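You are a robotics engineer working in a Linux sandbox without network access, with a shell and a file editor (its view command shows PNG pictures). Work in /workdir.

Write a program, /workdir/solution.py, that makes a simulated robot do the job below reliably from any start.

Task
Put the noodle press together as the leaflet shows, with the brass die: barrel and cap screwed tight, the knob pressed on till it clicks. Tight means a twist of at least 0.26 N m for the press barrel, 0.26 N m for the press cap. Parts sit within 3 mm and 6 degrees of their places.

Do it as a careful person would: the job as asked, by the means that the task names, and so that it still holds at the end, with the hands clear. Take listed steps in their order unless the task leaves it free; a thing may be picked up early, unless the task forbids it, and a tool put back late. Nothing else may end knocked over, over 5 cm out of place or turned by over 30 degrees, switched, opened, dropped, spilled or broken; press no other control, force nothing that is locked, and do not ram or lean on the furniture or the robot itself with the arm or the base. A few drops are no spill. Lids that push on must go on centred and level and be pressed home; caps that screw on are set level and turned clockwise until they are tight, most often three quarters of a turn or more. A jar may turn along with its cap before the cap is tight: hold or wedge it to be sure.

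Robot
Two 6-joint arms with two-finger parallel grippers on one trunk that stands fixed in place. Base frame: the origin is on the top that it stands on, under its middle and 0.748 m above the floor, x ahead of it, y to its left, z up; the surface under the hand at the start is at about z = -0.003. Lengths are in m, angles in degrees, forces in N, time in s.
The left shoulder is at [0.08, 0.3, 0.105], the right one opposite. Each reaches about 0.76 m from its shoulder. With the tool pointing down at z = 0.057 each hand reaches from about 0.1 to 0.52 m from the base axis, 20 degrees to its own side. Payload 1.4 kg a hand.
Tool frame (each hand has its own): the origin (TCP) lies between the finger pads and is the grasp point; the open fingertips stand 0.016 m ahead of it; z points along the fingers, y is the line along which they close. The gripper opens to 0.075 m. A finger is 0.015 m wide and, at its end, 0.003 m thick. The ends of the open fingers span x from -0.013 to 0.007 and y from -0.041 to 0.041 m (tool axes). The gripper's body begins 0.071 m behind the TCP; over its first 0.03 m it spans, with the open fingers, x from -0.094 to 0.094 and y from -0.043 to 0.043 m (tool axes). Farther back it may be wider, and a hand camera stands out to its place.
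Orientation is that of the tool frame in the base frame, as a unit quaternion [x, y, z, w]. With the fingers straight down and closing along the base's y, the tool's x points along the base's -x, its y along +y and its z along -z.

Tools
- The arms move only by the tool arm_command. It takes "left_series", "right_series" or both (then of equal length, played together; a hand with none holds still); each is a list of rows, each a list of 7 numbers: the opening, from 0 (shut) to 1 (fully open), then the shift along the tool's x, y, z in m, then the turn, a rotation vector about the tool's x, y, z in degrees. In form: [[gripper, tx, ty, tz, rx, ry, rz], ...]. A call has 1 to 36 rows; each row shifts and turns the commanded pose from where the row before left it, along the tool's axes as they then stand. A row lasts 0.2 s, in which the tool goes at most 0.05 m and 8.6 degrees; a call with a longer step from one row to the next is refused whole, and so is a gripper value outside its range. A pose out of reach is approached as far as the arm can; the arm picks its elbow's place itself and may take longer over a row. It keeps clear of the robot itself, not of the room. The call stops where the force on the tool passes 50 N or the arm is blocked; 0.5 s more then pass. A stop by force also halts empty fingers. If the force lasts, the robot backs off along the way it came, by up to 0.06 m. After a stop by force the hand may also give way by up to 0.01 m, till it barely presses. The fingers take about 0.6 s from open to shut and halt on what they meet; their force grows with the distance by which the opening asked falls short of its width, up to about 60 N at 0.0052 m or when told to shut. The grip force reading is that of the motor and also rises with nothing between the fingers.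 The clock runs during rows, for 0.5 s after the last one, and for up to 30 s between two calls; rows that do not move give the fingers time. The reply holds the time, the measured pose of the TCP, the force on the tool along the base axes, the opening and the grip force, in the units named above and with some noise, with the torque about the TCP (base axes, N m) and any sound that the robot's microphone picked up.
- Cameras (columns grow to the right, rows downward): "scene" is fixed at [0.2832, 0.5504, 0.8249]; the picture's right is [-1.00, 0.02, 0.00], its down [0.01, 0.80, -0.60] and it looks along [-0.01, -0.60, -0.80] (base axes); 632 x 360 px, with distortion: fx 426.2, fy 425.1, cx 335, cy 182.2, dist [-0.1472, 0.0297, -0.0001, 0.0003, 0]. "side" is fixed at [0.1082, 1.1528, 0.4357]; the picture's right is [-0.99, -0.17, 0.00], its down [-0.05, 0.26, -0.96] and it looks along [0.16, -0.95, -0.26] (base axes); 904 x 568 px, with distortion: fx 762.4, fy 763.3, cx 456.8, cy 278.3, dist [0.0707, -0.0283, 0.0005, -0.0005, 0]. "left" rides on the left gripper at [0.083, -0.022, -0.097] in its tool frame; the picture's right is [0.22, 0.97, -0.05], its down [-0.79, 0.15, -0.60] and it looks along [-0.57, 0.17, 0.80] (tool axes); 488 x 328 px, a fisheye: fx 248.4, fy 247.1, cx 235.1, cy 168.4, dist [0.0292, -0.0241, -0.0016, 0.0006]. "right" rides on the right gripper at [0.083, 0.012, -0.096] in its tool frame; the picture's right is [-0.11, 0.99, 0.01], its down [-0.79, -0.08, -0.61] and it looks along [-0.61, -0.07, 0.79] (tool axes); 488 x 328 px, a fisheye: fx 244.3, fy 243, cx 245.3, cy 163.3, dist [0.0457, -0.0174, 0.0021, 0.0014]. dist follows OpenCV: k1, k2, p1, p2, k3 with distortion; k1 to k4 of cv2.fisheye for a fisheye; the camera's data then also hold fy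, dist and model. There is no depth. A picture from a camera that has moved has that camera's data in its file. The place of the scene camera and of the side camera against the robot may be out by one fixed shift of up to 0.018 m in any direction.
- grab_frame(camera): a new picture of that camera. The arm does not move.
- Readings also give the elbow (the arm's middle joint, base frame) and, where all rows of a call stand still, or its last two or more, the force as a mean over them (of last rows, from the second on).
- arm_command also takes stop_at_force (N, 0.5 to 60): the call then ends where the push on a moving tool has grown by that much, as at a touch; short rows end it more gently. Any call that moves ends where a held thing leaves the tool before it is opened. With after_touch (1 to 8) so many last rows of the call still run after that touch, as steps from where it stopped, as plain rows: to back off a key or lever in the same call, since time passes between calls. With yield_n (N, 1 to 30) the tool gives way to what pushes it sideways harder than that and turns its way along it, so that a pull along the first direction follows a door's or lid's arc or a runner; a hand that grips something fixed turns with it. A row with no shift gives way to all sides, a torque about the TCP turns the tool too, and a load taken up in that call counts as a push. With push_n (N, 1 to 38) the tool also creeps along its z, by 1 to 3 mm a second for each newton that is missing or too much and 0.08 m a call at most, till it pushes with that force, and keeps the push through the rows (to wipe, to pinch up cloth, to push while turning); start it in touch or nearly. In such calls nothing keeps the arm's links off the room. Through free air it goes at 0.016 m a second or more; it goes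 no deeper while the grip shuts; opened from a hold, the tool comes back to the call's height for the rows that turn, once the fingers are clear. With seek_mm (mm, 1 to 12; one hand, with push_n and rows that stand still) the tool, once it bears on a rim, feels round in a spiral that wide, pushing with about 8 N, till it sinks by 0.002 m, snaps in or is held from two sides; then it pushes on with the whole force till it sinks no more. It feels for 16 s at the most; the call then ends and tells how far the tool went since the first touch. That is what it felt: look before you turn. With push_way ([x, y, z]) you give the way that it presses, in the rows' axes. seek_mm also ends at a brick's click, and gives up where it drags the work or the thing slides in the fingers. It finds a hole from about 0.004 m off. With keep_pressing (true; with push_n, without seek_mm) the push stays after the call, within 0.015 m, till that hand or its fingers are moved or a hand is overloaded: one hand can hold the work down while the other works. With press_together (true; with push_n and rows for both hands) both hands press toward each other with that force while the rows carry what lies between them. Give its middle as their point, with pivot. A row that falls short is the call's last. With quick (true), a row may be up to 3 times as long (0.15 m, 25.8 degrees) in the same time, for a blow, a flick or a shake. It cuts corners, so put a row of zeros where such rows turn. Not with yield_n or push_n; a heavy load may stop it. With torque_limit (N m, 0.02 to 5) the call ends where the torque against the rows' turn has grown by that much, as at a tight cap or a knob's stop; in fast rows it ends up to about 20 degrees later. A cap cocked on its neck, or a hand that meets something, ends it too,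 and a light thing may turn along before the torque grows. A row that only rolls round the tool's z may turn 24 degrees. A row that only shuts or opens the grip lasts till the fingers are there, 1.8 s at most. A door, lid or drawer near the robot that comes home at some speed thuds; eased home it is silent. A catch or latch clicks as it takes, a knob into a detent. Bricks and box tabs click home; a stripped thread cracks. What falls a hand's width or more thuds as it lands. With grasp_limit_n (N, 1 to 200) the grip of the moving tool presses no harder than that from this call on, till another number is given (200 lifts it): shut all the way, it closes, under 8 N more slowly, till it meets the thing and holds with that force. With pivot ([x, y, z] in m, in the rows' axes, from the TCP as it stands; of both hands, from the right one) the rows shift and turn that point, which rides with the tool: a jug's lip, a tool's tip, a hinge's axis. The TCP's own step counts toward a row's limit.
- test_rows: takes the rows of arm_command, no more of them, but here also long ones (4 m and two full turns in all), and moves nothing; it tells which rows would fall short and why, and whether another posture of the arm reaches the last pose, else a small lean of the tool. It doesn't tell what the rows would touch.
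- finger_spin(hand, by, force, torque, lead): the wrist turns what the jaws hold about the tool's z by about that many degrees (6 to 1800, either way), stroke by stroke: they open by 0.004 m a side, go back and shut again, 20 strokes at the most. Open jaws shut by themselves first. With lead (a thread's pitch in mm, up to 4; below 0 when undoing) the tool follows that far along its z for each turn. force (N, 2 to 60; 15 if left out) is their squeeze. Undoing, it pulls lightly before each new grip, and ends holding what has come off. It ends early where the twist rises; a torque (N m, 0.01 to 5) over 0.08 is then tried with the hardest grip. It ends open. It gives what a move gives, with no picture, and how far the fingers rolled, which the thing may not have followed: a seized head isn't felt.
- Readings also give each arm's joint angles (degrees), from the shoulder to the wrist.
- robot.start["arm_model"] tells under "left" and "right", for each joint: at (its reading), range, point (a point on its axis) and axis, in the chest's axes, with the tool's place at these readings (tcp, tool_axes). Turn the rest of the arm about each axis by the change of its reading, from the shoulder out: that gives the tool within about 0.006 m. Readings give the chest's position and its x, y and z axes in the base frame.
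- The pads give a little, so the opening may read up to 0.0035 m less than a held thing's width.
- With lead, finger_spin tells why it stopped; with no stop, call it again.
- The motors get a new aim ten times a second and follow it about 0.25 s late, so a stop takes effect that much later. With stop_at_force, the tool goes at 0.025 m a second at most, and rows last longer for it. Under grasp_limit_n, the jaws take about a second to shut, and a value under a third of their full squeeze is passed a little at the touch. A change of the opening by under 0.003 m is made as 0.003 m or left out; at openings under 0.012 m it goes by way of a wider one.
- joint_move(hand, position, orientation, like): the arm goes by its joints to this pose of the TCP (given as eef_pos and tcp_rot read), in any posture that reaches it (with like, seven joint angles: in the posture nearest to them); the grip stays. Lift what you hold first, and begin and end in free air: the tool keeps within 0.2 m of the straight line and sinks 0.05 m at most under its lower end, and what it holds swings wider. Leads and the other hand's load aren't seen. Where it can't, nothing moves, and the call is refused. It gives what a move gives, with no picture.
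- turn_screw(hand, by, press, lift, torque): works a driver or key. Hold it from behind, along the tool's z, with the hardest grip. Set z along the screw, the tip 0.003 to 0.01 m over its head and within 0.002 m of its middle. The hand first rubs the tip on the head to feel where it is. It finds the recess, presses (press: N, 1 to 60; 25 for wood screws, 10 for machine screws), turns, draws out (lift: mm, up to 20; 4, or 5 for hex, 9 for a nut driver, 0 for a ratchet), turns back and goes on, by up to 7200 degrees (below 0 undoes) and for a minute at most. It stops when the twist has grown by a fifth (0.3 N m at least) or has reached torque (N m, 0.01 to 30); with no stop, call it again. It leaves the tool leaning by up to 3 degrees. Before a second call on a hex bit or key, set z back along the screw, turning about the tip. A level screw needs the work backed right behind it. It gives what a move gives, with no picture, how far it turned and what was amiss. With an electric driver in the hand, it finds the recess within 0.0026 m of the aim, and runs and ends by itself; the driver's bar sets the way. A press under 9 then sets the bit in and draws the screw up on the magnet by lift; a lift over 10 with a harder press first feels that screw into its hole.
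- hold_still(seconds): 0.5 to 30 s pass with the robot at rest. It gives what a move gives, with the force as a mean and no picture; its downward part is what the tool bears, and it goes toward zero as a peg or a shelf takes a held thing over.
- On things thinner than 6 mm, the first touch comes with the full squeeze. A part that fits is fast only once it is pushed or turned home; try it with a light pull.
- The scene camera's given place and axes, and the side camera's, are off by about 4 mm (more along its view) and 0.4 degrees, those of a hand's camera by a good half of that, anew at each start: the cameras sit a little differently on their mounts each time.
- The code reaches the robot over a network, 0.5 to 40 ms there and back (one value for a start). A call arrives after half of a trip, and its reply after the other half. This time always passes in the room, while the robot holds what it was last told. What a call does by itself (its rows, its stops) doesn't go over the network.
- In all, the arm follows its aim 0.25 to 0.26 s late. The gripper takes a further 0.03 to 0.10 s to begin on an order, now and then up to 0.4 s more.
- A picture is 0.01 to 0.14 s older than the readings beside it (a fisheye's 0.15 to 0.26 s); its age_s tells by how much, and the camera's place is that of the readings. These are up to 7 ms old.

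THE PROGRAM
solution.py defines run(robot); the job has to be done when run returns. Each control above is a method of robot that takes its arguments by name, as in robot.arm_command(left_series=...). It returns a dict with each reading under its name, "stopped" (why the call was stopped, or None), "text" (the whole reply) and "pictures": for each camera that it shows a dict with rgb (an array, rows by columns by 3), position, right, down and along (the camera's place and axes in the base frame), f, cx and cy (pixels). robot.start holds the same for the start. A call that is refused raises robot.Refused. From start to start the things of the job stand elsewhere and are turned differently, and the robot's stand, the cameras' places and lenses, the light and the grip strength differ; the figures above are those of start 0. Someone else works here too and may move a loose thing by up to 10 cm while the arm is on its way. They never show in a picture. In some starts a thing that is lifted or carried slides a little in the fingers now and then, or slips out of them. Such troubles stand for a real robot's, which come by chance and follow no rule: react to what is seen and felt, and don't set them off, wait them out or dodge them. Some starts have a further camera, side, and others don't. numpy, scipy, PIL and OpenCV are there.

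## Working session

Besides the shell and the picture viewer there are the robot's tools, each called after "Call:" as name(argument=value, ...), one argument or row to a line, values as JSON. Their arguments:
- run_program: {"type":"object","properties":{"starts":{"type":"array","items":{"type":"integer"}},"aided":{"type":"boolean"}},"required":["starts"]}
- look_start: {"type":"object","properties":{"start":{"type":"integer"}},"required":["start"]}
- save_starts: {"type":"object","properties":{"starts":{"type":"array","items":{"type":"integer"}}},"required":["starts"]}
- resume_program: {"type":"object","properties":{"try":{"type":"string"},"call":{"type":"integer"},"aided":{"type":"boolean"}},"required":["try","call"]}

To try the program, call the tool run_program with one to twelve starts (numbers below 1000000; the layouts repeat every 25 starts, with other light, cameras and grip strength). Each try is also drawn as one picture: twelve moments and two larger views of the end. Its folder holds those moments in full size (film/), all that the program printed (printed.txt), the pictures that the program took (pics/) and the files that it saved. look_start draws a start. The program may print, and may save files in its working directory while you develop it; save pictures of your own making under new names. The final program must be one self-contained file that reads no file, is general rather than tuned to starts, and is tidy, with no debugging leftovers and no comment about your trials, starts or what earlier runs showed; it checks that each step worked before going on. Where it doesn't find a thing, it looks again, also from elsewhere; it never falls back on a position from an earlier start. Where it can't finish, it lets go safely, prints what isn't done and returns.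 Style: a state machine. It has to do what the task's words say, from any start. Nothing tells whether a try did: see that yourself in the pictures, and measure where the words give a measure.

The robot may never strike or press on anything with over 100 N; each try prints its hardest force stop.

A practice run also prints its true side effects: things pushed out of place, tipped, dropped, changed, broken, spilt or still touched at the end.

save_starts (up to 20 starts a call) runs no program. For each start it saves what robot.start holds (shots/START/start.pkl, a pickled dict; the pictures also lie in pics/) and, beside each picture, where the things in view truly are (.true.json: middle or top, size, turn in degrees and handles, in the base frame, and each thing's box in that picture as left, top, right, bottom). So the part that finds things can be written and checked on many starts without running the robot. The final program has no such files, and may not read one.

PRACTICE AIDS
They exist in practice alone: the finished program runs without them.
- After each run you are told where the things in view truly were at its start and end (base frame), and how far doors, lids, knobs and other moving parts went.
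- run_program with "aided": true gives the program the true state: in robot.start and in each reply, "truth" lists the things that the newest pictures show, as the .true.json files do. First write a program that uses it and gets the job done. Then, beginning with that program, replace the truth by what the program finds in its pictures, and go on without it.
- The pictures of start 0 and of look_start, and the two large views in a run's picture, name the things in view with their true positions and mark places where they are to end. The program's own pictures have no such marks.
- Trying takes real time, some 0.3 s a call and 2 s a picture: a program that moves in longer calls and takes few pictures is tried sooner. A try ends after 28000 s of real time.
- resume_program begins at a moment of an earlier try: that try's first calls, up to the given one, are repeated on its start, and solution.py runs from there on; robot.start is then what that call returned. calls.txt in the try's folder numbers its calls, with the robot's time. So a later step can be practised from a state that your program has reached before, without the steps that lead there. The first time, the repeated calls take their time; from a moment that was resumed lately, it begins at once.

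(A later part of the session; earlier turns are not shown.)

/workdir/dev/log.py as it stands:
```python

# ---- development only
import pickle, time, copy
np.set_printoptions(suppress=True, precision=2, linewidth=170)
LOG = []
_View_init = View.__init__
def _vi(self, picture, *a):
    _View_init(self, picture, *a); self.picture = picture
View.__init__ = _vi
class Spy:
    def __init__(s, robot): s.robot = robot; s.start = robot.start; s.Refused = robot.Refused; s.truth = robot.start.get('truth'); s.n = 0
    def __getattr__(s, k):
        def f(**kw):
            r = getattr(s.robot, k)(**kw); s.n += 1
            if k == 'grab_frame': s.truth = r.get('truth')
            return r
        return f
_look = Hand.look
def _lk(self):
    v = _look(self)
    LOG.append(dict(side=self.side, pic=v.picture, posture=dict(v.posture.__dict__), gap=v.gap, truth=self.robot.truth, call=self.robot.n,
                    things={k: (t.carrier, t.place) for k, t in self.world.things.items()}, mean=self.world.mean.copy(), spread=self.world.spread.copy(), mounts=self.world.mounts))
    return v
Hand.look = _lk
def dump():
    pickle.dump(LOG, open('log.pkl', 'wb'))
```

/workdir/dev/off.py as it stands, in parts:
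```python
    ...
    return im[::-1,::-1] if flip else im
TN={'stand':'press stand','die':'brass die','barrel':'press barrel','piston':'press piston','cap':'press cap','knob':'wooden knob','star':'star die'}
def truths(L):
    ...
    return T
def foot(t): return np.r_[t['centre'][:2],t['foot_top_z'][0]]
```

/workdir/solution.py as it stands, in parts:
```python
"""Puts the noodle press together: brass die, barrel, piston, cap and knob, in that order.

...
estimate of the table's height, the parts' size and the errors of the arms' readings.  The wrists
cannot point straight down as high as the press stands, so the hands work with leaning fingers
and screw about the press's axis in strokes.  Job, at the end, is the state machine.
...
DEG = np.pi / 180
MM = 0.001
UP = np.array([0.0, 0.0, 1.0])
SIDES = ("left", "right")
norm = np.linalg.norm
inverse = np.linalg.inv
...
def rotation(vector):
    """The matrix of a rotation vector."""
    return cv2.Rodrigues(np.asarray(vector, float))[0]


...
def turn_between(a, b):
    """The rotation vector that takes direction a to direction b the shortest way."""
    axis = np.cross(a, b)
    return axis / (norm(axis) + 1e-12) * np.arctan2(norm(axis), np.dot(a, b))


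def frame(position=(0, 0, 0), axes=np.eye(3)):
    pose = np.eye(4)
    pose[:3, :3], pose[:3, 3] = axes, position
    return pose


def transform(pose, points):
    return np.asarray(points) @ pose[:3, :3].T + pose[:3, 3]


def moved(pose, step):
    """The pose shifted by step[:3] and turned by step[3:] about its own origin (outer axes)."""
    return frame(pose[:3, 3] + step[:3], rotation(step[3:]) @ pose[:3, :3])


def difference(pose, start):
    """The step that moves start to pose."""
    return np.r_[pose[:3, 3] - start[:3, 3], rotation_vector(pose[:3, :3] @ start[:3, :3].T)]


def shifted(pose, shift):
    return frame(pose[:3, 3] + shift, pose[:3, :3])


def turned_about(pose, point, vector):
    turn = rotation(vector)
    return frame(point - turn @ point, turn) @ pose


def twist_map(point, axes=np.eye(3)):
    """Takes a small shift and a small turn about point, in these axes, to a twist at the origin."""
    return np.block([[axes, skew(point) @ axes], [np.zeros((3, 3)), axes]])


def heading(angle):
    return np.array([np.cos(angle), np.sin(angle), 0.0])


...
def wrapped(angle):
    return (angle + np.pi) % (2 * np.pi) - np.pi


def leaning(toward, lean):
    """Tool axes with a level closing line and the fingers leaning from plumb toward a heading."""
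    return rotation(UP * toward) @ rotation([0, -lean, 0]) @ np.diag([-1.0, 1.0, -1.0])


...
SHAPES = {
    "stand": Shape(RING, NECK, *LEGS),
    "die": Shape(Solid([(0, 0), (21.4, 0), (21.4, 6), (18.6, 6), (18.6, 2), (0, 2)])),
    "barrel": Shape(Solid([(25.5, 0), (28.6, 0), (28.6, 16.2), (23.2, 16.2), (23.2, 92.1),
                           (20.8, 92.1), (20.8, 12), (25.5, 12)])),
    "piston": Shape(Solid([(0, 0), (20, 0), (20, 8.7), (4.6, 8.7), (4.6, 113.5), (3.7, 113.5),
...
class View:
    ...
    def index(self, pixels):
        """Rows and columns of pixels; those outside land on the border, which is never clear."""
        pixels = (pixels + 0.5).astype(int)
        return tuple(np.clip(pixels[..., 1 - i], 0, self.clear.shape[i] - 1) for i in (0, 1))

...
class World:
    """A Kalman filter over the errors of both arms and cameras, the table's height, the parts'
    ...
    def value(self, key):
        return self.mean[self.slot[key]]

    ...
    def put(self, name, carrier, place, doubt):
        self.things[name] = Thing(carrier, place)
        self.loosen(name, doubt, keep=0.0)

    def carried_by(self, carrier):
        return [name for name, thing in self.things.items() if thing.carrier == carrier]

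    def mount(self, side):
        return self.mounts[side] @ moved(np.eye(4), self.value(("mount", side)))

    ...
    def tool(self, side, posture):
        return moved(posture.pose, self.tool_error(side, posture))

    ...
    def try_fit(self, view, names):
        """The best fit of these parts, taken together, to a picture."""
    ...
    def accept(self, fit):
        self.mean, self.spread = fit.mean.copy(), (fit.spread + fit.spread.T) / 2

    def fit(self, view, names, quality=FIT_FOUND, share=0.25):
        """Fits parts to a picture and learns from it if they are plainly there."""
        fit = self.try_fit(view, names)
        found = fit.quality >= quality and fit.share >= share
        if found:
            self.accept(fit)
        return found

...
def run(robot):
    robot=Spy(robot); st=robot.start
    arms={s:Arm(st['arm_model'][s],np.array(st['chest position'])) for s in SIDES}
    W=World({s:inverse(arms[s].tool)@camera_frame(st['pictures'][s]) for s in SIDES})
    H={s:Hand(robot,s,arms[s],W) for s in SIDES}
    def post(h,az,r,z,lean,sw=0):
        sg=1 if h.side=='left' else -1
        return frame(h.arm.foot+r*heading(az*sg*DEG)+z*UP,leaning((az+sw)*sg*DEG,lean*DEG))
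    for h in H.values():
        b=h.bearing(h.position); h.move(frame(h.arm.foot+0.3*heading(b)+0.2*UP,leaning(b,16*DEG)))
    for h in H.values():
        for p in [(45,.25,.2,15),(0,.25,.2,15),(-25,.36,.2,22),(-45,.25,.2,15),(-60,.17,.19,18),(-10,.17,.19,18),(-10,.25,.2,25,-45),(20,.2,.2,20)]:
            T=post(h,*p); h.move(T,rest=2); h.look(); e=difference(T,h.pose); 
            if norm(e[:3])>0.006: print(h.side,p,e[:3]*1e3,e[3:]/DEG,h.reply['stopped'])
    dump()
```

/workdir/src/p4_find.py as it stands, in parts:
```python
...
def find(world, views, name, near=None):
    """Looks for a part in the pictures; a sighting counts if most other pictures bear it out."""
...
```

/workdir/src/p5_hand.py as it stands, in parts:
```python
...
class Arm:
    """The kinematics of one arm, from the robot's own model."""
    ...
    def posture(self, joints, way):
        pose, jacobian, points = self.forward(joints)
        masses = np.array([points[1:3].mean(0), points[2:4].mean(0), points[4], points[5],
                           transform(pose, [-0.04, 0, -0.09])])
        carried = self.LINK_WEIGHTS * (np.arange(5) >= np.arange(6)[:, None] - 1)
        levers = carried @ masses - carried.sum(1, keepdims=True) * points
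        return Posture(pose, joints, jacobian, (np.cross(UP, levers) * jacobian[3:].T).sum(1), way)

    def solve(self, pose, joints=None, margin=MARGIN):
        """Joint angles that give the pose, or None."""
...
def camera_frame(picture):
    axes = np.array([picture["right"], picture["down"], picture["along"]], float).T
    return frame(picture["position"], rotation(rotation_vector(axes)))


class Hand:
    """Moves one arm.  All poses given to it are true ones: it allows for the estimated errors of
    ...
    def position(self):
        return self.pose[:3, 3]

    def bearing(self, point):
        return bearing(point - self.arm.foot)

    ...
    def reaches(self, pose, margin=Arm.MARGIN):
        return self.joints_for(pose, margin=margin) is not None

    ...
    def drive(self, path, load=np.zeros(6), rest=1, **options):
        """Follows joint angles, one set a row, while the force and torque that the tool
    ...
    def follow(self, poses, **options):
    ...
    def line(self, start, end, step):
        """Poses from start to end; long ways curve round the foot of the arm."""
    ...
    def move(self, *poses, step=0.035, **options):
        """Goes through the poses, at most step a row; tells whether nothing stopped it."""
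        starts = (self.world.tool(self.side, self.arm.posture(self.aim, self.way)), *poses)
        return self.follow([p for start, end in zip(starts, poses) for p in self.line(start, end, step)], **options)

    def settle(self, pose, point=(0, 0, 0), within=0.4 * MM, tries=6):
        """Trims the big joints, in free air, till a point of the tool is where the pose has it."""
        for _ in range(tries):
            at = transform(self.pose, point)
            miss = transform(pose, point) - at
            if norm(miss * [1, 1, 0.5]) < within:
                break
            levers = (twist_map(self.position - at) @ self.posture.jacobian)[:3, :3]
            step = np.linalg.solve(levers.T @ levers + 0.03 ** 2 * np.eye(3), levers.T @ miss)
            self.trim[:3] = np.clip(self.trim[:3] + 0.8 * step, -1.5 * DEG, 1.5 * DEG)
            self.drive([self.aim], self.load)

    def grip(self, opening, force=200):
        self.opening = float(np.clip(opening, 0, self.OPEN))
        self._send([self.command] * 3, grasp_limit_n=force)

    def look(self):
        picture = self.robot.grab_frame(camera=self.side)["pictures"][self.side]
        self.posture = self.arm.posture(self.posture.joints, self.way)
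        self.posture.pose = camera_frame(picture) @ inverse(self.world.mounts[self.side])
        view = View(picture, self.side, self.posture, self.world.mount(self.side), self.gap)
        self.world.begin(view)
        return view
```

```bash
cd /workdir/src; python3 - <<'EOF'
s=open('p5_hand.py').read()
a=s.index("    def settle("); b=s.index("    def grip(")
s=s[:a]+'''    def _miss(self, pose, point):
        return transform(pose, point) - transform(self.pose, point)

    def _correct(self, miss, point):
        """Trims the big joints so as to shift a point of the tool."""
        levers = (twist_map(-self.pose[:3, :3] @ point) @ self.posture.jacobian)[:3, :3]
        step = np.linalg.solve(levers.T @ levers + 0.03 ** 2 * np.eye(3), levers.T @ miss)
        self.trim[:3] = np.clip(self.trim[:3] + step, -1.5 * DEG, 1.5 * DEG)

    def settle(self, pose, point=np.zeros(3), within=0.4 * MM, tries=6):
        """In free air, brings a point of the tool to where the pose has it."""
        self.move(pose, step=0.015)
        for _ in range(tries):
            miss = self._miss(pose, point)
            if norm(miss * [1, 1, 0.5]) < within:
                break
            self._correct(0.7 * miss, point)
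            self.drive([self.aim], self.load)

    def lower(self, pose, point, depth, step=1.2 * MM, lag=2.5 * MM):
        """Sinks from the pose, keeping a point of the tool plumb; tells whether it came to bear."""
        for sunk in np.linspace(0, depth, int(depth / step) + 2)[1:]:
            goal = shifted(pose, -sunk * UP)
            if not self.follow([goal], rest=0):
                return True
            miss = self._miss(goal, point)
            if -miss[2] > lag:
                return True
            self._correct(0.5 * miss * [1, 1, 0], point)
        return False

'''+s[b:]
open('p5_hand.py','w').write(s)
EOF
cat > p6_plan.py <<'EOF'
# ---------------------------------------------------------------------------------- planning

@dataclass
class Part:
    """How a part is held, and where it goes.  Heights on the press are those of the part's foot."""
    width: float           # between the fingers
    holds: tuple           # heights of the fingertips over its foot, the best first
    leans: tuple           # of the fingers in degrees, the best first
    mouth: float           # where it meets what it goes into or over
    seat: float            # where it ends


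PARTS = {
    "die": Part(43 * MM, (1 * MM,), (12, 18, 24, 30, 36), 94.5 * MM, 89.7 * MM),
    "barrel": Part(46.4 * MM, (35 * MM,), (20, 26, 32, 38, 44, 50), 94.5 * MM, 83 * MM),
    "piston": Part(9.2 * MM, (84 * MM, 70 * MM, 56 * MM), (36, 42, 48, 54), 175.1 * MM, 97 * MM),
    "cap": Part(55.8 * MM, (1.5 * MM,), (26, 30, 34, 38), 224.1 * MM, 165.1 * MM),
    "knob": Part(43.6 * MM, (13 * MM,), (28, 32, 36, 40, 44), 224.1 * MM, 210.5 * MM),
}
FINGERTIP = np.array([4, 0, 17.6]) * MM
GRIPPER_BALLS = np.array([(-60, 25, -92, 33), (-60, -25, -92, 33), (-12, 25, -88, 28), (-12, -25, -88, 28),
                          (40, 0, -100, 22), (-44, 0, -140, 40), (-44, 0, -195, 48), (-44, 0, -245, 48)]) * MM
FINGER_BALLS = np.array([(-1, 2, 11, 6), (-8, 4, -8, 14), (-20, 12, -35, 26)]) * MM
ROBOT_POSTS = [(0, 0, 0.05, 1.0), (0.06, 0.3, 0.06, 0.15), (0.06, -0.3, 0.06, 0.15)]


def holding_pose(foot, hold, toward, lean):
    """The tool round an upright part, its fingertips that high over the part's foot."""
    axes = leaning(toward, lean)
    pinch = axes @ [-1 * MM, 0, 12 * MM if hold < 5 * MM else 4 * MM]
    return frame(foot - pinch * [1, 1, 0] + (hold - (axes @ FINGERTIP)[2]) * UP, axes)


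class Planner:
    """Finds poses and ways that the arms reach and that keep clear of the things."""

    def __init__(self, world):
        self.world = world

    def _posts(self, but):
        """Upright cylinders round all that stands about: x, y, radius, top."""
        posts = list(ROBOT_POSTS)
        for name in self.world.carried_by("table") + self.world.carried_by("stand"):
            if name not in but:
                x, y, z = self.world.position(name)
                corners = [(0.086, 0.01), (0.072, 0.08), (0.033, 0.095)] if name == "stand" \
                    else SHAPES[name].solids[0].corners
                posts += [(x, y, r * self.world.size, z + h * self.world.size) for r, h in corners if r * h > 0]
        return np.array(posts)

    def clearance(self, hand, poses, but=()):
        """The least distance that a hand, with what it holds, keeps from things in these poses."""
        fingers = FINGER_BALLS + [0, hand.gap / 2, 0, 0]
        balls = [*GRIPPER_BALLS, *fingers, *(fingers * [1, -1, 1, 1]), (*self.world.mount(hand.side)[:3, 3], 24 * MM)]
        for name in self.world.carried_by(hand.side):
            balls.append((*transform(self.world.place(name), 0.012 * UP), SHAPES[name].radius))
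        balls, posts = np.array(balls), self._posts(but)
        centres = np.array([transform(pose, balls[:, :3]) for pose in poses])[:, :, None]
        beside = norm(centres[..., :2] - posts[:, :2], axis=-1) - posts[:, 2]
        above = centres[..., 2] - posts[:, 3]
        return (np.hypot(np.maximum(beside, 0), np.maximum(above, 0)) - balls[:, 3:]).min()

    @staticmethod
    def raised(hand, pose, height):
        """The nearest pose within reach at that height: drawn in, or leaning more."""
        inward = -heading(hand.bearing(pose[:3, 3]))
        pose = shifted(pose, max(0, height - pose[2, 3]) * UP)
        changes = [(back, lean) for back in (0, 3, 6, 10, 15, -3, -6, -10) for lean in (0, 8, 16, 24, 32)]
        for back, lean in sorted(changes, key=lambda change: 3 * abs(change[0]) + change[1]):
            other = moved(pose, np.r_[0.01 * back * inward, np.cross(UP, inward) * lean * DEG])
            if hand.reaches(other):
                return other
        return None

    def route(self, hand, goal):
        """Poses that lead to the goal over whatever stands between."""
        start, routes = hand.pose, []
        wanted = min(0.035, self.clearance(hand, [start, goal]) - 2 * MM)
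        for height in np.arange(max(start[2, 3], goal[2, 3]), 0.36, 0.03):
            over = [self.raised(hand, pose, height) for pose in (start, goal)]
            stops = [start] + [pose for pose in over if pose is not None] + [goal]
            room = self.clearance(hand, [p for a, b in zip(stops, stops[1:]) for p in hand.line(a, b, 0.015)])
            routes.append((room, stops[1:]))
            if room >= wanted:
                break
        return max(routes, key=lambda route: round(route[0], 3))[1]

    def on_press(self, height):
        return self.world.position("stand") + height * self.world.size * UP

    def takes(self, hand, name, foot, hold, lean):
        """The best heading for taking a part at a place, with its cost; or None."""
        options = []
        for swing in np.array([0, 15, -15, 30, -30, 45, -45, 60, -60, 80, -80]) * DEG:
            toward = hand.bearing(foot) + swing
            pose = holding_pose(foot, hold, toward, lean)
            poses = [pose, shifted(pose, 0.02 * UP), stand_off(pose)]
            room = self.clearance(hand, poses, but=[name])
            if room > 4 * MM and all(hand.reaches(p, 4 * DEG) for p in poses):
                options.append((abs(swing) / (30 * DEG) + max(0, 0.02 - room) / 0.004, toward))
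                if room > 0.02:
                    break
        return min(options, default=None)

    def delivers(self, hand, name, hold, lean):
        """Whether a hand that holds a part so can bring it over its place on the press."""
        foot = self.on_press(PARTS[name].mouth + 0.015)
        return hand.reaches(holding_pose(foot, hold, hand.bearing(foot), lean - 2 * DEG), 4 * DEG)

    def grasp(self, hands, name):
        """The best hand, hold, heading and lean for taking a part straight to the press; or None."""
        part, options = PARTS[name], []
        for hand in hands:
            for i, hold in enumerate(part.holds):
                for j, lean in enumerate(np.array(part.leans) * DEG):
                    taken = self.delivers(hand, name, hold, lean) and \
                        self.takes(hand, name, self.world.position(name), hold, lean)
                    if taken:
                        options.append((2.5 * i + j + taken[0], (hand, hold, taken[1], lean)))
        return min(options, key=lambda option: option[0])[1] if options else None


def facing(pose):
    """The heading of a tool whose closing line is about level."""
    return bearing(np.cross(pose[:3, 1], UP))


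def stand_off(pose):
    """A pose clear of the part that this pose would hold, with the part in full view."""
    return shifted(pose, 0.05 * UP - 0.06 * heading(facing(pose)))


EOF
cat > ../dev/ex3.py <<'EOF'
class Ex:
    def __init__(s, robot):
        s.robot=robot; st=robot.start
        arms={k:Arm(st['arm_model'][k],np.array(st['chest position'])) for k in SIDES}
        s.W=World({k:inverse(arms[k].tool)@camera_frame(st['pictures'][k]) for k in SIDES})
        s.H={k:Hand(robot,k,arms[k],s.W) for k in SIDES}; s.P=Planner(s.W)
    def post(s,h,az,r,z,lean,sw=0):
        sg=1 if h.side=='left' else -1
        return frame(h.arm.foot+r*heading(az*sg*DEG)+z*UP,leaning((az+sw)*sg*DEG,lean*DEG))
    def survey(s):
        V=[]
        for h in s.H.values():
            b=h.bearing(h.position); h.move(frame(h.arm.foot+0.3*heading(b)+0.2*UP,leaning(b,16*DEG)))
        for h in s.H.values():
            for p in [(0,.28,.2,16),(-25,.36,.2,22),(-45,.27,.2,15),(-60,.16,.19,18),(-20,.16,.19,18),(20,.16,.19,18),(55,.2,.2,18)]:
                h.move(s.post(h,*p),rest=2); v=h.look(); s.W.fit(v,['fingers']); V.append(v)
        print({n:find(s.W,V,n) for n in ['stand','barrel','piston','cap','knob','die']}, s.W.size)
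    def see(s,h,*groups):
        v=h.look(); o=f'   pic{len(LOG)-1}'
        for g in (['fingers'],)+groups:
            b=None if g==['fingers'] else s.W.pose(g[0],h.posture)
            f=s.W.try_fit(v,g); o+=f' {g[0]}:{f.quality:.2f}/{f.share:.1f}'
            if f.quality>0.5: s.W.accept(f)
            if b is not None: d=difference(s.W.pose(g[0],h.posture),b); o+=str((d[:3]*1e3).round(1))
        LOG[-1]['after']=s.W.mean.copy()
        print(o,f'size {s.W.size:.3f}')
    def tr(s,n):
        t=[t for t in s.robot.truth if t['name']==TN[n]]
        return (t[0]['centre'],t[0]['foot_top_z'],t[0]['yaw'],t[0]['tilt']) if t else None
    def press(s): return ['stand']+s.W.carried_by('stand')
    def pick(s,n):
        W=s.W; h,hold,tw,lean=s.P.grasp(s.H.values(),n); s.h=h; s.lean=lean
        print('==',n,h.side,hold,wrapped(tw-h.bearing(W.position(n)))/DEG,lean/DEG,'call',s.robot.n)
        for o in s.H.values():
            if o is not h: o.move(*s.P.route(o,s.post(o,55,.2,.2,18)))
        G=lambda: holding_pose(W.position(n),hold,tw,lean)
        h.grip(h.OPEN); h.move(*s.P.route(h,stand_off(G())),rest=2); s.see(h,[n])
        h.settle(shifted(G(),.01*UP),within=1*MM); s.see(h,[n])
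        h.settle(G(),within=.6*MM); s.see(h,[n]); print('   miss',difference(G(),h.pose)*[1e3,1e3,1e3,57,57,57],h.force)
        h.grip(0,30); print('   gap',h.gap*1e3,PARTS[n].width*W.size*1e3,h.reply[h.side+'_grip_force'])
        pl=inverse(h.pose)@W.pose(n); ax=pl[:3,2]*[1,0,1]
        W.put(n,h.side,frame(pl[:3,3]*[1,0,1],rotation([0,np.arctan2(ax[0],ax[2]),0])),np.r_[1*MM,.3*MM,1*MM,.5*DEG,2*DEG,.5*DEG])
        h.move(shifted(h.pose,.025*UP),step=.01,rest=2); s.see(h,[n]); print('   inhand',W.value(n)*[1e3,1e3,1e3,57,57,57],h.gap*1e3)
    def over(s,n,height,swing=0):
        h=s.h; pl=s.W.place(n); foot=s.P.on_press(height)
        under={'piston':'barrel','cap':'piston','knob':'piston'}.get(n)
        if under: foot[:2]=transform(s.W.pose(under),UP*SHAPES[under].height)[:2]
        ax=leaning(h.bearing(foot)+swing,s.lean); ax=rotation(turn_between(ax@pl[:3,2],UP))@ax
        return frame(foot-ax@pl[:3,3],ax)
    def rel(s,n):
        p=s.W.pose(n,s.h.posture); return np.r_[(p[:3,3]-s.W.position('stand'))/s.W.size*1e3,p[:2,2]/DEG]
    def place(s,n,swing=0):
        h=s.h; W=s.W; part=PARTS[n]
        far=s.over(n,part.mouth+.015,swing)
        h.move(*s.P.route(h,shifted(far,-.05*heading(facing(far)))),rest=2); s.see(h,[n],s.press())
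        h.move(s.over(n,part.mouth+.012,swing),step=.015,rest=2); s.see(h,[n],s.press())
        for k in range(2):
            T=s.over(n,part.mouth+.005,swing); h.settle(T,W.place(n)[:3,3]); s.see(h,[n],s.press()); print('   rel',s.rel(n),s.tr(n),s.tr('stand'))
        T=s.over(n,part.mouth+.005,swing); h.settle(T,W.place(n)[:3,3])
        h.trace=lambda: print('      ',s.rel(n),h.force,h.reply.get('sound') or '')
        t=h.lower(T,W.place(n)[:3,3],min(.018,part.mouth-part.seat+.011))
        h.trace=None
        if not t and part.mouth-part.seat>.008:
            t=h.lower(shifted(T,-.018*UP),W.place(n)[:3,3],part.mouth-part.seat-.007,step=.003)
        print('   touch',t,s.rel(n),h.force); s.see(h,[n],s.press()); print('   rel',s.rel(n),s.tr(n))
    def release(s,n):
        h=s.h; W=s.W
        p=inverse(W.pose('stand'))@W.pose(n,h.posture)
        h.grip(h.gap+.012); h.grip(h.OPEN)
        W.put(n,'stand',frame(UP*PARTS[n].seat),[.5*MM,.5*MM,3*MM,1*DEG,1*DEG,0])
        h.move(shifted(h.pose,.008*UP),s.P.raised(h,stand_off(shifted(h.pose,-.02*UP)),0),step=.015,rest=2); s.see(h,s.press()); print('   left at',s.rel(n),s.tr(n),s.tr('stand'))
TN={'stand':'press stand','die':'brass die','barrel':'press barrel','piston':'press piston','cap':'press cap','knob':'wooden knob','star':'star die'}
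_rd=Hand._read
def _rd2(self,r):
    _rd(self,r)
    if getattr(self,'trace',None): self.trace()
    if r.get('stopped'): print('   STOP',r['stopped'])
Hand._read=_rd2
def run(robot):
    s=Ex(Spy(robot))
    try:
        s.survey()
        s.pick('die'); s.place('die'); s.release('die')
        s.pick('barrel'); s.place('barrel',30*DEG); print(s.h.reply['text'], s.h.reply.keys())
        h=s.h; T=shifted(h.pose,-.002*UP); c=s.W.position('stand')
        for a in range(10,81,10):
            h.move(turned_about(T,c,-a*DEG*UP),rest=2); h.look(); print(a,s.rel('barrel'),h.force,h.reply[h.side+'_moment'],s.tr('barrel'),s.tr('stand')[2],h.reply.get('sound'))
        s.release('barrel')
    finally: dump()
EOF
cat > ../build.sh <<'EOF'
#!/bin/bash
# build.sh [dev files...]
cd /workdir; cat src/p*.py "$@" > solution.py; python3 -m py_compile solution.py
EOF
chmod +x ../build.sh; ../build.sh dev/log.py dev/ex3.py
```

```text
(no output)
```

Call:
run_program(
  starts=[0,7],
  aided=true,
)

```text
start 0: the program ran to its end; ended at 159 s after 145 calls; force stops 0; side effects: none; picture: runs/010_start0/film.png
truly, at the start (base frame, m): press stand middle [0.387, 0.027, 0.044], turned -3.0 degrees; brass die middle [0.268, 0.261, 0.005], turned -5.0 degrees; press piston middle [0.384, -0.203, 0.064], turned 63.0 degrees; press barrel middle [0.404, 0.291, 0.046], turned -70.0 degrees; press cap middle [0.218, -0.188, 0.011], turned 75.0 degrees; wooden knob middle [0.287, -0.322, 0.02], turned 139.0 degrees; blue tray middle [0.361, 0.317, 0.003], turned -95.0 degrees; blue tray middle [0.327, -0.284, 0.003], turned -92.0 degrees; star die middle [0.294, 0.363, 0.005], turned 175.0 degrees; noodle press leaflet middle [0.64, 0.081, 0.13], turned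 -96.0 degrees
truly, at the end (base frame, m): press stand middle [0.387, 0.029, 0.044], turned -7.0 degrees; brass die middle [0.387, 0.028, 0.091], turned -67.0 degrees; press piston middle [0.384, -0.203, 0.064], turned 63.0 degrees; press barrel middle [0.387, 0.029, 0.133], turned -159.0 degrees; press cap middle [0.218, -0.188, 0.011], turned 75.0 degrees; wooden knob middle [0.287, -0.322, 0.02], turned 139.0 degrees; noodle press leaflet middle [0.64, 0.081, 0.13], turned -96.0 degrees; blue tray middle [0.361, 0.317, 0.003], turned -95.0 degrees; blue tray middle [0.327, -0.284, 0.003], turned -92.0 degrees; star die middle [0.294, 0.363, 0.005], turned 175.0 degrees
, 0.026, 0.137], [0.091, 0.182], -79.0, 0)
time_s: 142.3
left_eef_pos: [0.3863, 0.032, 0.1447]
left_tcp_rot: [0.1, 0.981, -0.003, 0.168]
left_force: [-1.4, 1.6, -1.5]
left_moment: [0.05, 0.04, 0.05]
left_finger_gap: 0.0456
left_grip_force: 29.9
left_joint angles: [40.8, 28.2, 0.0, 64.2, 71.4, 100.7, 27.7]
left_elbow: [0.1701, 0.2048, 0.3378]
right_eef_pos: [0.1795, -0.4693, 0.1978]
right_tcp_rot: [0.421, 0.891, -0.086, 0.147]
right_force: [2.2, -1.6, 3.2]
right_moment: [0.02, 0.03, 0.04]
right_finger_gap: 0.0749
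right_grip_force: 0.1
right_joint angles: [-53.5, -19.8, 0.0, 103.7, 76.5, 90.7, -3.1]
right_elbow: [0.0189, -0.244, 0.3541]
left joints allow a turn about the tool's z of: [150.0, -90.0]
chest position: [-0.0, 0.0, 0.105]
chest axes: [[1.0, 0.0, 0.0], [0.0, 1.0, 0.0], [0.0, 0.0, 1.0]] dict_keys(['stopped', 'text', 'time_s', 'left_eef_pos', 'left_tcp_rot', 'left_force', 'left_moment', 'left_finger_gap', 'left_grip_force', 'left_joint angles', 'left_elbow', 'right_eef_pos', 'right_tcp_rot', 'right_force', 'right_moment', 'right_finger_gap', 'right_grip_force', 'right_joint angles', 'right_elbow', "left joints allow a turn about the tool's z of", 'chest position', 'chest axes', 'truth', 'pictures'])
10 [-1.75  0.49 93.6   0.35 -0.2 ] [ 3.1 -1.  -2.7] [-0.18, 0.01, 0.1] ([0.387, 0.027, 0.133], [0.088, 0.178], -89.0, 0) -3.0 None
20 [-1.67  1.27 93.67  0.69 -0.41] [ 5.6 -5.4  0. ] [0.08, 0.21, 0.07] ([0.387, 0.027, 0.133], [0.088, 0.178], -99.0, 0) -3.0 None
30 [-1.38  0.96 93.77  0.44 -0.31] [-3.7  3.1 -9.3] [-0.04, -0.02, 0.13] ([0.387, 0.027, 0.133], [0.087, 0.178], -109.0, 0) -3.0 None
40 [-1.06  0.4  93.75  0.22 -0.27] [-0.2 -0.8 -4.7] [0.03, 0.13, 0.08] ([0.387, 0.027, 0.133], [0.087, 0.178], -119.0, 0) -4.0 None
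50 [-0.34  0.56 93.72  0.14 -0.33] [-0.5  0.6 -5.4] [0.05, 0.21, 0.1] ([0.387, 0.027, 0.133], [0.087, 0.178], -129.0, 0) -4.0 None
60 [ 0.23  1.32 93.9   0.16 -0.67] [ -6.2   4.5 -11.4] [0.1, 0.01, 0.11] ([0.387, 0.027, 0.133], [0.087, 0.178], -139.0, 0) -4.0 None
70 [ 0.57  2.79 93.94  0.01 -0.88] [ -7.3   3.8 -11.5] [0.15, -0.02, 0.09] ([0.386, 0.028, 0.133], [0.087, 0.178], -149.0, 0) -5.0 None
80 [ 0.87  3.01 93.67 -0.24 -1.03] [ -7.    5.1 -11.8] [0.2, 0.01, 0.08] ([0.387, 0.029, 0.133], [0.087, 0.178], -159.0, 0) -7.0 None
   pic41 fingers:0.93/1.0 stand:0.66/0.8[ 0.7 -0.1 -0.1] size 0.965
   left at [ 0.57  0.5  83.74  0.22  1.86] ([0.387, 0.029, 0.133], [0.087, 0.178], -159.0, 0) ([0.387, 0.029, 0.044], [-0.003, 0.092], -7.0, 0)

start 7: the program ran to its end; ended at 154 s after 146 calls; force stops 0; side effects: none; picture: runs/010_start7/film.png
truly, at the start (base frame, m): press stand middle [0.333, 0.165, 0.044], turned -87.0 degrees; brass die middle [0.267, 0.37, 0.003], turned -95.0 degrees; press piston middle [0.402, -0.181, 0.065], turned 72.0 degrees; press barrel middle [0.366, 0.421, 0.046], turned 151.0 degrees; press cap middle [0.325, -0.133, 0.009], turned 105.0 degrees; wooden knob middle [0.239, -0.213, 0.018], turned 47.0 degrees; blue tray middle [0.325, -0.211, 0.001], turned -95.0 degrees; blue tray middle [0.3, 0.443, 0.001], turned -84.0 degrees; noodle press leaflet middle [0.607, 0.116, 0.128], turned -89.0 degrees; star die middle [0.227, 0.476, 0.003], turned -174.0 degrees
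truly, at the end (base frame, m): press stand middle [0.337, 0.171, 0.044], turned -87.0 degrees; brass die middle [0.337, 0.171, 0.093], turned -170.0 degrees; press piston middle [0.402, -0.181, 0.065], turned 72.0 degrees; press barrel middle [0.337, 0.171, 0.137], turned 55.0 degrees; press cap middle [0.325, -0.133, 0.009], turned 105.0 degrees; wooden knob middle [0.239, -0.213, 0.018], turned 47.0 degrees; blue tray middle [0.3, 0.443, 0.001], turned -84.0 degrees; noodle press leaflet middle [0.607, 0.116, 0.128], turned -89.0 degrees; star die middle [0.227, 0.476, 0.003], turned -174.0 degrees; blue tray middle [0.325, -0.211, 0.001], turned -95.0 degrees
.04] ([0.339, 0.171, 0.138], [0.089, 0.188], 132.0, 3)
time_s: 137.7
left_eef_pos: [0.3369, 0.1711, 0.146]
left_tcp_rot: [0.005, 0.984, 0.019, 0.175]
left_force: [1.3, -1.3, 6.2]
left_moment: [-0.04, 0.02, -0.03]
left_finger_gap: 0.0473
left_grip_force: 30.8
left_joint angles: [27.4, 0.2, 0.0, 99.3, 63.5, 101.0, 25.3]
left_elbow: [0.0791, 0.2899, 0.3688]
right_eef_pos: [0.1842, -0.4668, 0.1992]
right_tcp_rot: [0.486, 0.858, -0.074, 0.15]
right_force: [-1.2, 2.1, -3.0]
right_moment: [-0.02, 0.03, -0.01]
right_finger_gap: 0.075
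right_grip_force: 0.1
right_joint angles: [-53.8, -19.2, 0.0, 103.0, 77.0, 90.7, 5.1]
right_elbow: [0.0201, -0.2462, 0.354]
left joints allow a turn about the tool's z of: [150.0, -90.0]
chest position: [-0.0001, 0.0001, 0.1049]
chest axes: [[1.0, 0.0, 0.0001], [0.0, 1.0, 0.0], [-0.0001, 0.0, 1.0]] dict_keys(['stopped', 'text', 'time_s', 'left_eef_pos', 'left_tcp_rot', 'left_force', 'left_moment', 'left_finger_gap', 'left_grip_force', 'left_joint angles', 'left_elbow', 'right_eef_pos', 'right_tcp_rot', 'right_force', 'right_moment', 'right_finger_gap', 'right_grip_force', 'right_joint angles', 'right_elbow', "left joints allow a turn about the tool's z of", 'chest position', 'chest axes', 'truth', 'pictures'])
10 [ 0.9   2.1  93.97  0.33 -0.39] [-0.1 -0.2  3.3] [-0.02, -0.02, 0.04] ([0.339, 0.17, 0.138], [0.089, 0.188], 122.0, 3) -87.0 None
20 [ 1.64  2.86 94.13 -0.09 -0.66] [ 0.7 -0.8  4.9] [-0.03, -0.01, 0.1] ([0.339, 0.17, 0.138], [0.089, 0.188], 113.0, 3) -87.0 None
30 [ 2.56  3.44 94.15 -0.29 -0.72] [0.8 0.1 6.1] [-0.05, -0.09, 0.09] ([0.338, 0.169, 0.138], [0.089, 0.188], 103.0, 3) -87.0 None
40 [ 3.41  3.91 94.25 -0.76 -1.12] [-0.9  1.3  5.9] [-0.1, -0.08, 0.12] ([0.338, 0.169, 0.139], [0.089, 0.188], 94.0, 4) -87.0 None
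50 [ 4.78  4.35 94.44 -0.87 -1.09] [-1.6  2.   1.4] [-0.07, -0.05, 0.09] ([0.338, 0.168, 0.139], [0.089, 0.189], 84.0, 4) -87.0 None
60 [ 6.25  4.69 94.43 -1.04 -1.35] [1.9 0.9 4.5] [-0.08, -0.03, 0.05] ([0.337, 0.168, 0.139], [0.089, 0.189], 74.0, 4) -87.0 None
70 [ 7.73  4.69 94.41 -1.38 -1.32] [-2.8  2.8  2.4] [-0.03, -0.03, 0.07] ([0.337, 0.168, 0.139], [0.089, 0.189], 64.0, 4) -87.0 None
80 [ 9.25  4.28 94.53 -1.64 -1.37] [-2.1  3.   0.7] [0.02, -0.06, 0.1] ([0.336, 0.167, 0.139], [0.088, 0.19], 54.0, 5) -87.0 None
   pic41 fingers:0.96/1.0 stand:0.31/0.8[0. 0. 0.] size 1.008
   left at [ 0.  0. 83.  0.  0.] ([0.337, 0.171, 0.137], [0.09, 0.185], 55.0, 0) ([0.337, 0.171, 0.044], [-0.005, 0.094], -87.0, 0)
```

```bash
cd /workdir/runs; for s in 0 7; do sed '/^time_s/,$d' 010_start$s/printed.txt | cut -c1-170; done
```

```text
{'stand': True, 'barrel': True, 'piston': True, 'cap': True, 'knob': True, 'die': True} 0.9633844761054884
== die left 0.001 29.99999999999999 12.0 call 30
   pic14 fingers:0.95/1.0 die:0.88/1.0[-0.  -0.1  0.8] size 0.964
   pic15 fingers:0.92/1.0 die:0.83/1.0[ 0.1  0.5 -0.5] size 0.966
   pic16 fingers:0.86/1.0 die:0.79/1.0[ 0.2 -0.   0.3] size 0.967
   miss [-0.49 -0.09  0.47 -0.01 -0.32  0.31] [-0.6 -0.1  0.7]
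   gap 40.599999999999994 41.56433854375123 28.3
   pic17 fingers:0.88/1.0 die:0.81/0.8[0.9 0.1 0.1] size 0.967
   inhand [-0.31 -0.12  0.04  0.16 -1.82 -0.01] 40.599999999999994
   pic18 fingers:0.90/1.0 die:0.62/0.8[ 0.2 -0.5 -0.4] stand:0.78/0.7[ 0.3 -0.4  0.3] size 0.966
   pic19 fingers:0.89/1.0 die:0.73/0.8[-0.  -0.  -0.1] stand:0.82/0.8[ 0.3 -0.3 -0.1] size 0.967
   pic20 fingers:0.90/1.0 die:0.62/0.8[ 0.1 -0.1 -0.1] stand:0.82/0.8[0.  0.  0.2] size 0.966
   rel [ 1.08 -2.51 99.75 -0.59  0.26] ([0.388, 0.025, 0.099], [0.095, 0.104], -64.0, 2) ([0.387, 0.027, 0.044], [-0.003, 0.092], -3.0, 0)
   pic21 fingers:0.90/1.0 die:0.63/0.8[ 0.  -0.1 -0.1] stand:0.79/0.8[ 0.  -0.  -0.2] size 0.966
   rel [-0.56  1.11 99.11 -0.37 -0.06] ([0.386, 0.028, 0.099], [0.094, 0.104], -64.0, 3) ([0.387, 0.027, 0.044], [-0.003, 0.092], -3.0, 0)
       [ 0.43  0.49 97.37  0.1  -0.21] [ 3.3 -3.5  1.5] 
       [ 1.59 -0.73 97.33 -0.11 -0.02] [-4.   3.3 -2.7] 
       [ 0.64  0.39 94.06  0.19 -0.27] [ 5.2 -4.4  2.5] 
       [ 0.14  0.08 92.74  0.15 -0.25] [ 5.7 -5.1  3.5] 
       [ 0.16  0.06 92.55  0.1  -0.22] [ 6.  -4.1  4.7] 
       [ 0.17  0.16 92.26  0.06 -0.2 ] [ 5.6 -5.   6.7] 
       [ 0.21  0.22 92.22 -0.05 -0.06] [ 5.6 -3.4  8. ] 
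       [-0.19 -0.11 91.96 -0.18  0.03] [ 4.3 -3.8  8.7] 
       [-0.1  -0.14 91.66 -0.12  0.12] [ 3.8 -2.4 10.1] 
   touch True [-0.1  -0.14 91.66 -0.12  0.12] [ 3.8 -2.4 10.1]
   pic22 fingers:0.96/1.0 die:0.48/0.6[0. 0. 0.] stand:0.81/0.7[-0.1  0.1  0.3] size 0.966
   rel [ 0.11 -0.27 92.64 -0.36  0.13] ([0.386, 0.027, 0.093], [0.088, 0.097], -64.0, 2)
   pic23 fingers:0.93/1.0 stand:0.75/0.9[ 0.1 -0.1  0.2] size 0.966
   left at [-0.12 -0.24 90.68  0.74 -0.24] ([0.386, 0.027, 0.091], [0.087, 0.094], -64.0, 0) ([0.387, 0.027, 0.044], [-0.003, 0.092], -3.0, 0)
== barrel left 0.035 0.0 20.0 call 84
   pic24 fingers:0.95/1.0 barrel:0.90/1.0[ 0.8 -0.  -0.3] size 0.967
   pic25 fingers:0.89/1.0 barrel:0.95/1.0[-0.4 -0.1  0.3] size 0.966
   pic26 fingers:0.87/1.0 barrel:0.95/0.9[ 0.2  0.1 -0.3] size 0.966
   miss [ 0.55  1.97  0.24 -0.03  0.31 -0.29] [ 4.9 -0.4  0.7]
   gap 45.6 44.84428904883508 30.1
   pic27 fingers:0.82/0.8 barrel:0.96/0.6[ 0.2 -0.5 -0.2] size 0.966
   inhand [-0.49 -0.32  0.39  0.15  0.42 -0.  ] 45.6
   pic28 fingers:0.84/0.8 barrel:0.86/0.6[ 0.1 -0.  -0. ] stand:0.84/0.6[-0.4  0.4  0.6] size 0.965
   pic29 fingers:0.87/0.8 barrel:0.88/0.6[-0. -0.  0.] stand:0.81/0.5[-0.5  0.3  0. ] size 0.965
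   pic30 fingers:0.87/0.8 barrel:0.82/0.6[ 0. -0.  0.] stand:0.86/0.5[-0.2  0.1  0. ] size 0.964
   rel [  0.39  -0.07 100.21  -0.12  -0.06] ([0.388, 0.027, 0.14], [0.095, 0.186], -79.0, 0) ([0.387, 0.027, 0.044], [-0.003, 0.092], -3.0, 0)
   pic31 fingers:0.89/0.8 barrel:0.86/0.6[ 0.1 -0.  -0. ] stand:0.84/0.5[-0.  0. -0.] size 0.964
   rel [ 0.53 -0.36 98.97 -0.04 -0.2 ] ([0.389, 0.027, 0.139], [0.094, 0.184], -79.0, 0) ([0.387, 0.027, 0.044], [-0.003, 0.092], -3.0, 0)
       [-0.59  0.23 99.63  0.11  0.01] [ 2.7 -2.3 -1.5] 
       [-1.6   1.97 97.01  0.38 -0.16] [ 5.9 -6.1  0.2] 
       [-1.44  1.42 96.92  0.29 -0.13] [-0.3  0.3 -3.6] 
       [-0.78  0.98 96.92  0.24 -0.13] [-2.5  2.  -4.5] 
       [-0.27 -0.32 96.85  0.08  0.04] [-1.4  1.6 -1.5] 
   touch True [-0.27 -0.32 96.85  0.08  0.04] [-1.4  1.6 -1.5]
   pic32 fingers:0.86/0.8 barrel:0.87/0.6[ 0. -0. -0.] stand:0.84/0.5[-0.1  0.  -0.1] size 0.964
   rel [-0.86 -0.29 96.54  0.15 -0.04] ([0.388, 0.026, 0.137], [0.091, 0.182], -79.0, 0)
{'stand': True, 'barrel': True, 'piston': True, 'cap': True, 'knob': True, 'die': True} 1.0115864877455782
== die left 0.001 29.99999999999999 12.0 call 30
   pic14 fingers:0.96/1.0 die:0.93/1.0[ 0.4 -0.   0.2] size 1.013
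   pic15 fingers:0.89/1.0 die:0.81/1.0[ 0.2  0.7 -0.5] size 1.014
   pic16 fingers:0.83/1.0 die:0.82/1.0[0.1 0.2 0.9] size 1.015
   miss [-0.55 -0.66  0.63  0.23 -0.09  0.12] [-1.2  0.3 -0.2]
   gap 43.5 43.661117433918605 29.4
   pic17 fingers:0.90/1.0 die:0.81/0.8[ 0.9  0.4 -0.3] size 1.014
   inhand [-0.48 -0.2   0.43 -0.06 -1.9   0.03] 43.5
   pic18 fingers:0.93/1.0 die:0.70/0.8[ 0.3 -0.4 -0.4] stand:0.82/0.7[-0.  -0.4 -0. ] size 1.013
   pic19 fingers:0.98/1.0 die:0.77/0.8[ 0.1 -0.2 -0.3] stand:0.78/0.8[ 0.1 -0.2 -0.6] size 1.012
   pic20 fingers:0.97/1.0 die:0.79/0.8[ 0.1 -0.1 -0.2] stand:0.78/0.8[ 0.2  0.2 -0.6] size 1.012
   rel [ 1.04 -1.74 99.45 -0.27  0.26] ([0.334, 0.164, 0.102], [0.097, 0.107], -170.0, 2) ([0.333, 0.165, 0.044], [-0.005, 0.094], -87.0, 0)
   pic21 fingers:0.98/1.0 die:0.76/0.8[ 0.  -0.1 -0.1] stand:0.77/0.8[ 0.  -0.1 -0.3] size 1.012
   rel [ 0.58  1.19 99.92 -0.39  0.16] ([0.334, 0.167, 0.103], [0.097, 0.108], -170.0, 2) ([0.333, 0.165, 0.044], [-0.005, 0.094], -87.0, 0)
       [ 0.02  0.2  98.2   0.06  0.03] [-0.9 -0.2  0.6] 
       [-0.85  0.61 96.04  0.27  0.15] [ 3.6 -1.7  0.8] 
       [-0.51  0.32 95.07  0.13  0.1 ] [ 2.3 -1.   0.9] 
       [-0.63  0.28 94.59  0.22  0.29] [ 1.  -0.8  1.3] 
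       [-0.53 -0.01 93.31  0.16  0.16] [ 1.1 -0.6  1.2] 
       [-0.98 -0.58 93.03  0.03  0.26] [ 3.6 -1.2  4.8] 
       [-0.47  0.37 92.85 -0.01  0.18] [ 3.2 -1.6  7.9] 
       [-0.7  -0.11 92.65  0.11  0.29] [ 2.1 -1.2  9.8] 
       [-0.51 -0.03 92.35  0.09  0.15] [-3.2  1.7  8.8] 
   touch True [-0.51 -0.03 92.35  0.09  0.15] [-3.2  1.7  8.8]
   pic22 fingers:0.98/1.0 die:0.69/0.6[ 0. -0. -0.] stand:0.78/0.7[-0.   0.1  0. ] size 1.012
   rel [-0.54  0.01 92.91 -0.02  0.07] ([0.332, 0.166, 0.096], [0.09, 0.101], -170.0, 3)
   pic23 fingers:0.96/1.0 stand:0.35/0.9[0. 0. 0.] size 1.012
   left at [ 0.  -0.  89.7  0.  -0. ] ([0.337, 0.171, 0.093], [0.089, 0.097], -170.0, 0) ([0.337, 0.171, 0.044], [-0.005, 0.094], -87.0, 0)
== barrel left 0.035 0.0 20.0 call 80
   pic24 fingers:0.97/1.0 barrel:0.94/1.0[0.4 0.4 0.3] size 1.012
   pic25 fingers:0.96/1.0 barrel:0.93/1.0[-0.4 -0.7 -0.4] size 1.012
   pic26 fingers:0.95/1.0 barrel:0.94/0.9[ 0.1  0.3 -0.3] size 1.012
   miss [-0.41  1.02 -0.39 -0.18 -0.08  0.14] [-1.9 -2.4 -0.7]
   gap 47.300000000000004 46.97703691633149 30.7
   pic27 fingers:0.89/0.6 barrel:0.94/0.5[0.2 0.1 0.4] size 1.014
   inhand [ 0.24 -0.2  -0.5   0.17 -0.37 -0.05] 47.300000000000004
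   pic28 fingers:0.98/0.6 barrel:0.88/0.5[ 0.1 -0.   0. ] stand:0.81/0.5[-0.3  0.2  2.3] size 1.012
   pic29 fingers:0.96/0.6 barrel:0.89/0.5[ 0.  0. -0.] stand:0.67/0.5[-0.3  0.1  1.2] size 1.011
   pic30 fingers:0.94/0.6 barrel:0.89/0.5[0.1 0.  0. ] stand:0.78/0.4[-0.8  0.3  1.1] size 1.010
   rel [-0.57 -0.38 99.49  0.2  -0.12] ([0.338, 0.17, 0.144], [0.096, 0.192], 133.0, 1) ([0.337, 0.171, 0.044], [-0.005, 0.094], -87.0, 0)
   pic31 fingers:0.98/0.6 barrel:0.91/0.5[0. 0. 0.] stand:0.76/0.4[-0.6  0.2  0.5] size 1.009
   rel [ 0.13 -0.32 98.93  0.29 -0.13] ([0.339, 0.17, 0.143], [0.095, 0.191], 133.0, 1) ([0.337, 0.171, 0.044], [-0.005, 0.094], -87.0, 0)
       [-0.89  0.37 98.55  0.52  0.01] [ 2.4 -2.1 -0.5] 
       [-1.01  0.68 97.68  0.57  0.01] [ 1.6 -2.5  0.1] 
       [-0.63  0.49 97.37  0.47 -0.01] [ 1.8 -1.  -0.4] 
       [-0.13 -0.45 96.96  0.32  0.04] [ 1.5 -0.7 -0.4] 
       [ 0.36 -0.44 96.28  0.23  0.15] [ 2.4 -3.1  5.4] 
       [ 0.96  0.18 94.79  0.05  0.06] [-0.5 -2.1 -1.3] 
       [ 0.48  0.77 93.44  0.18  0.08] [ 2.2 -1.5  4.3] 
       [ 0.34 -0.13 93.53  0.18  0.09] [ 1.3 -1.3  6.2] 
   touch True [ 0.34 -0.13 93.53  0.18  0.09] [ 1.3 -1.3  6.2]
   pic32 fingers:0.93/0.6 barrel:0.85/0.5[-0.3  0.1 -0. ] stand:0.77/0.5[-0.2  0.1  0.3] size 1.008
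   rel [-0.06  0.01 93.79  0.17 -0.04] ([0.339, 0.171, 0.138], [0.089, 0.188], 132.0, 3)
```

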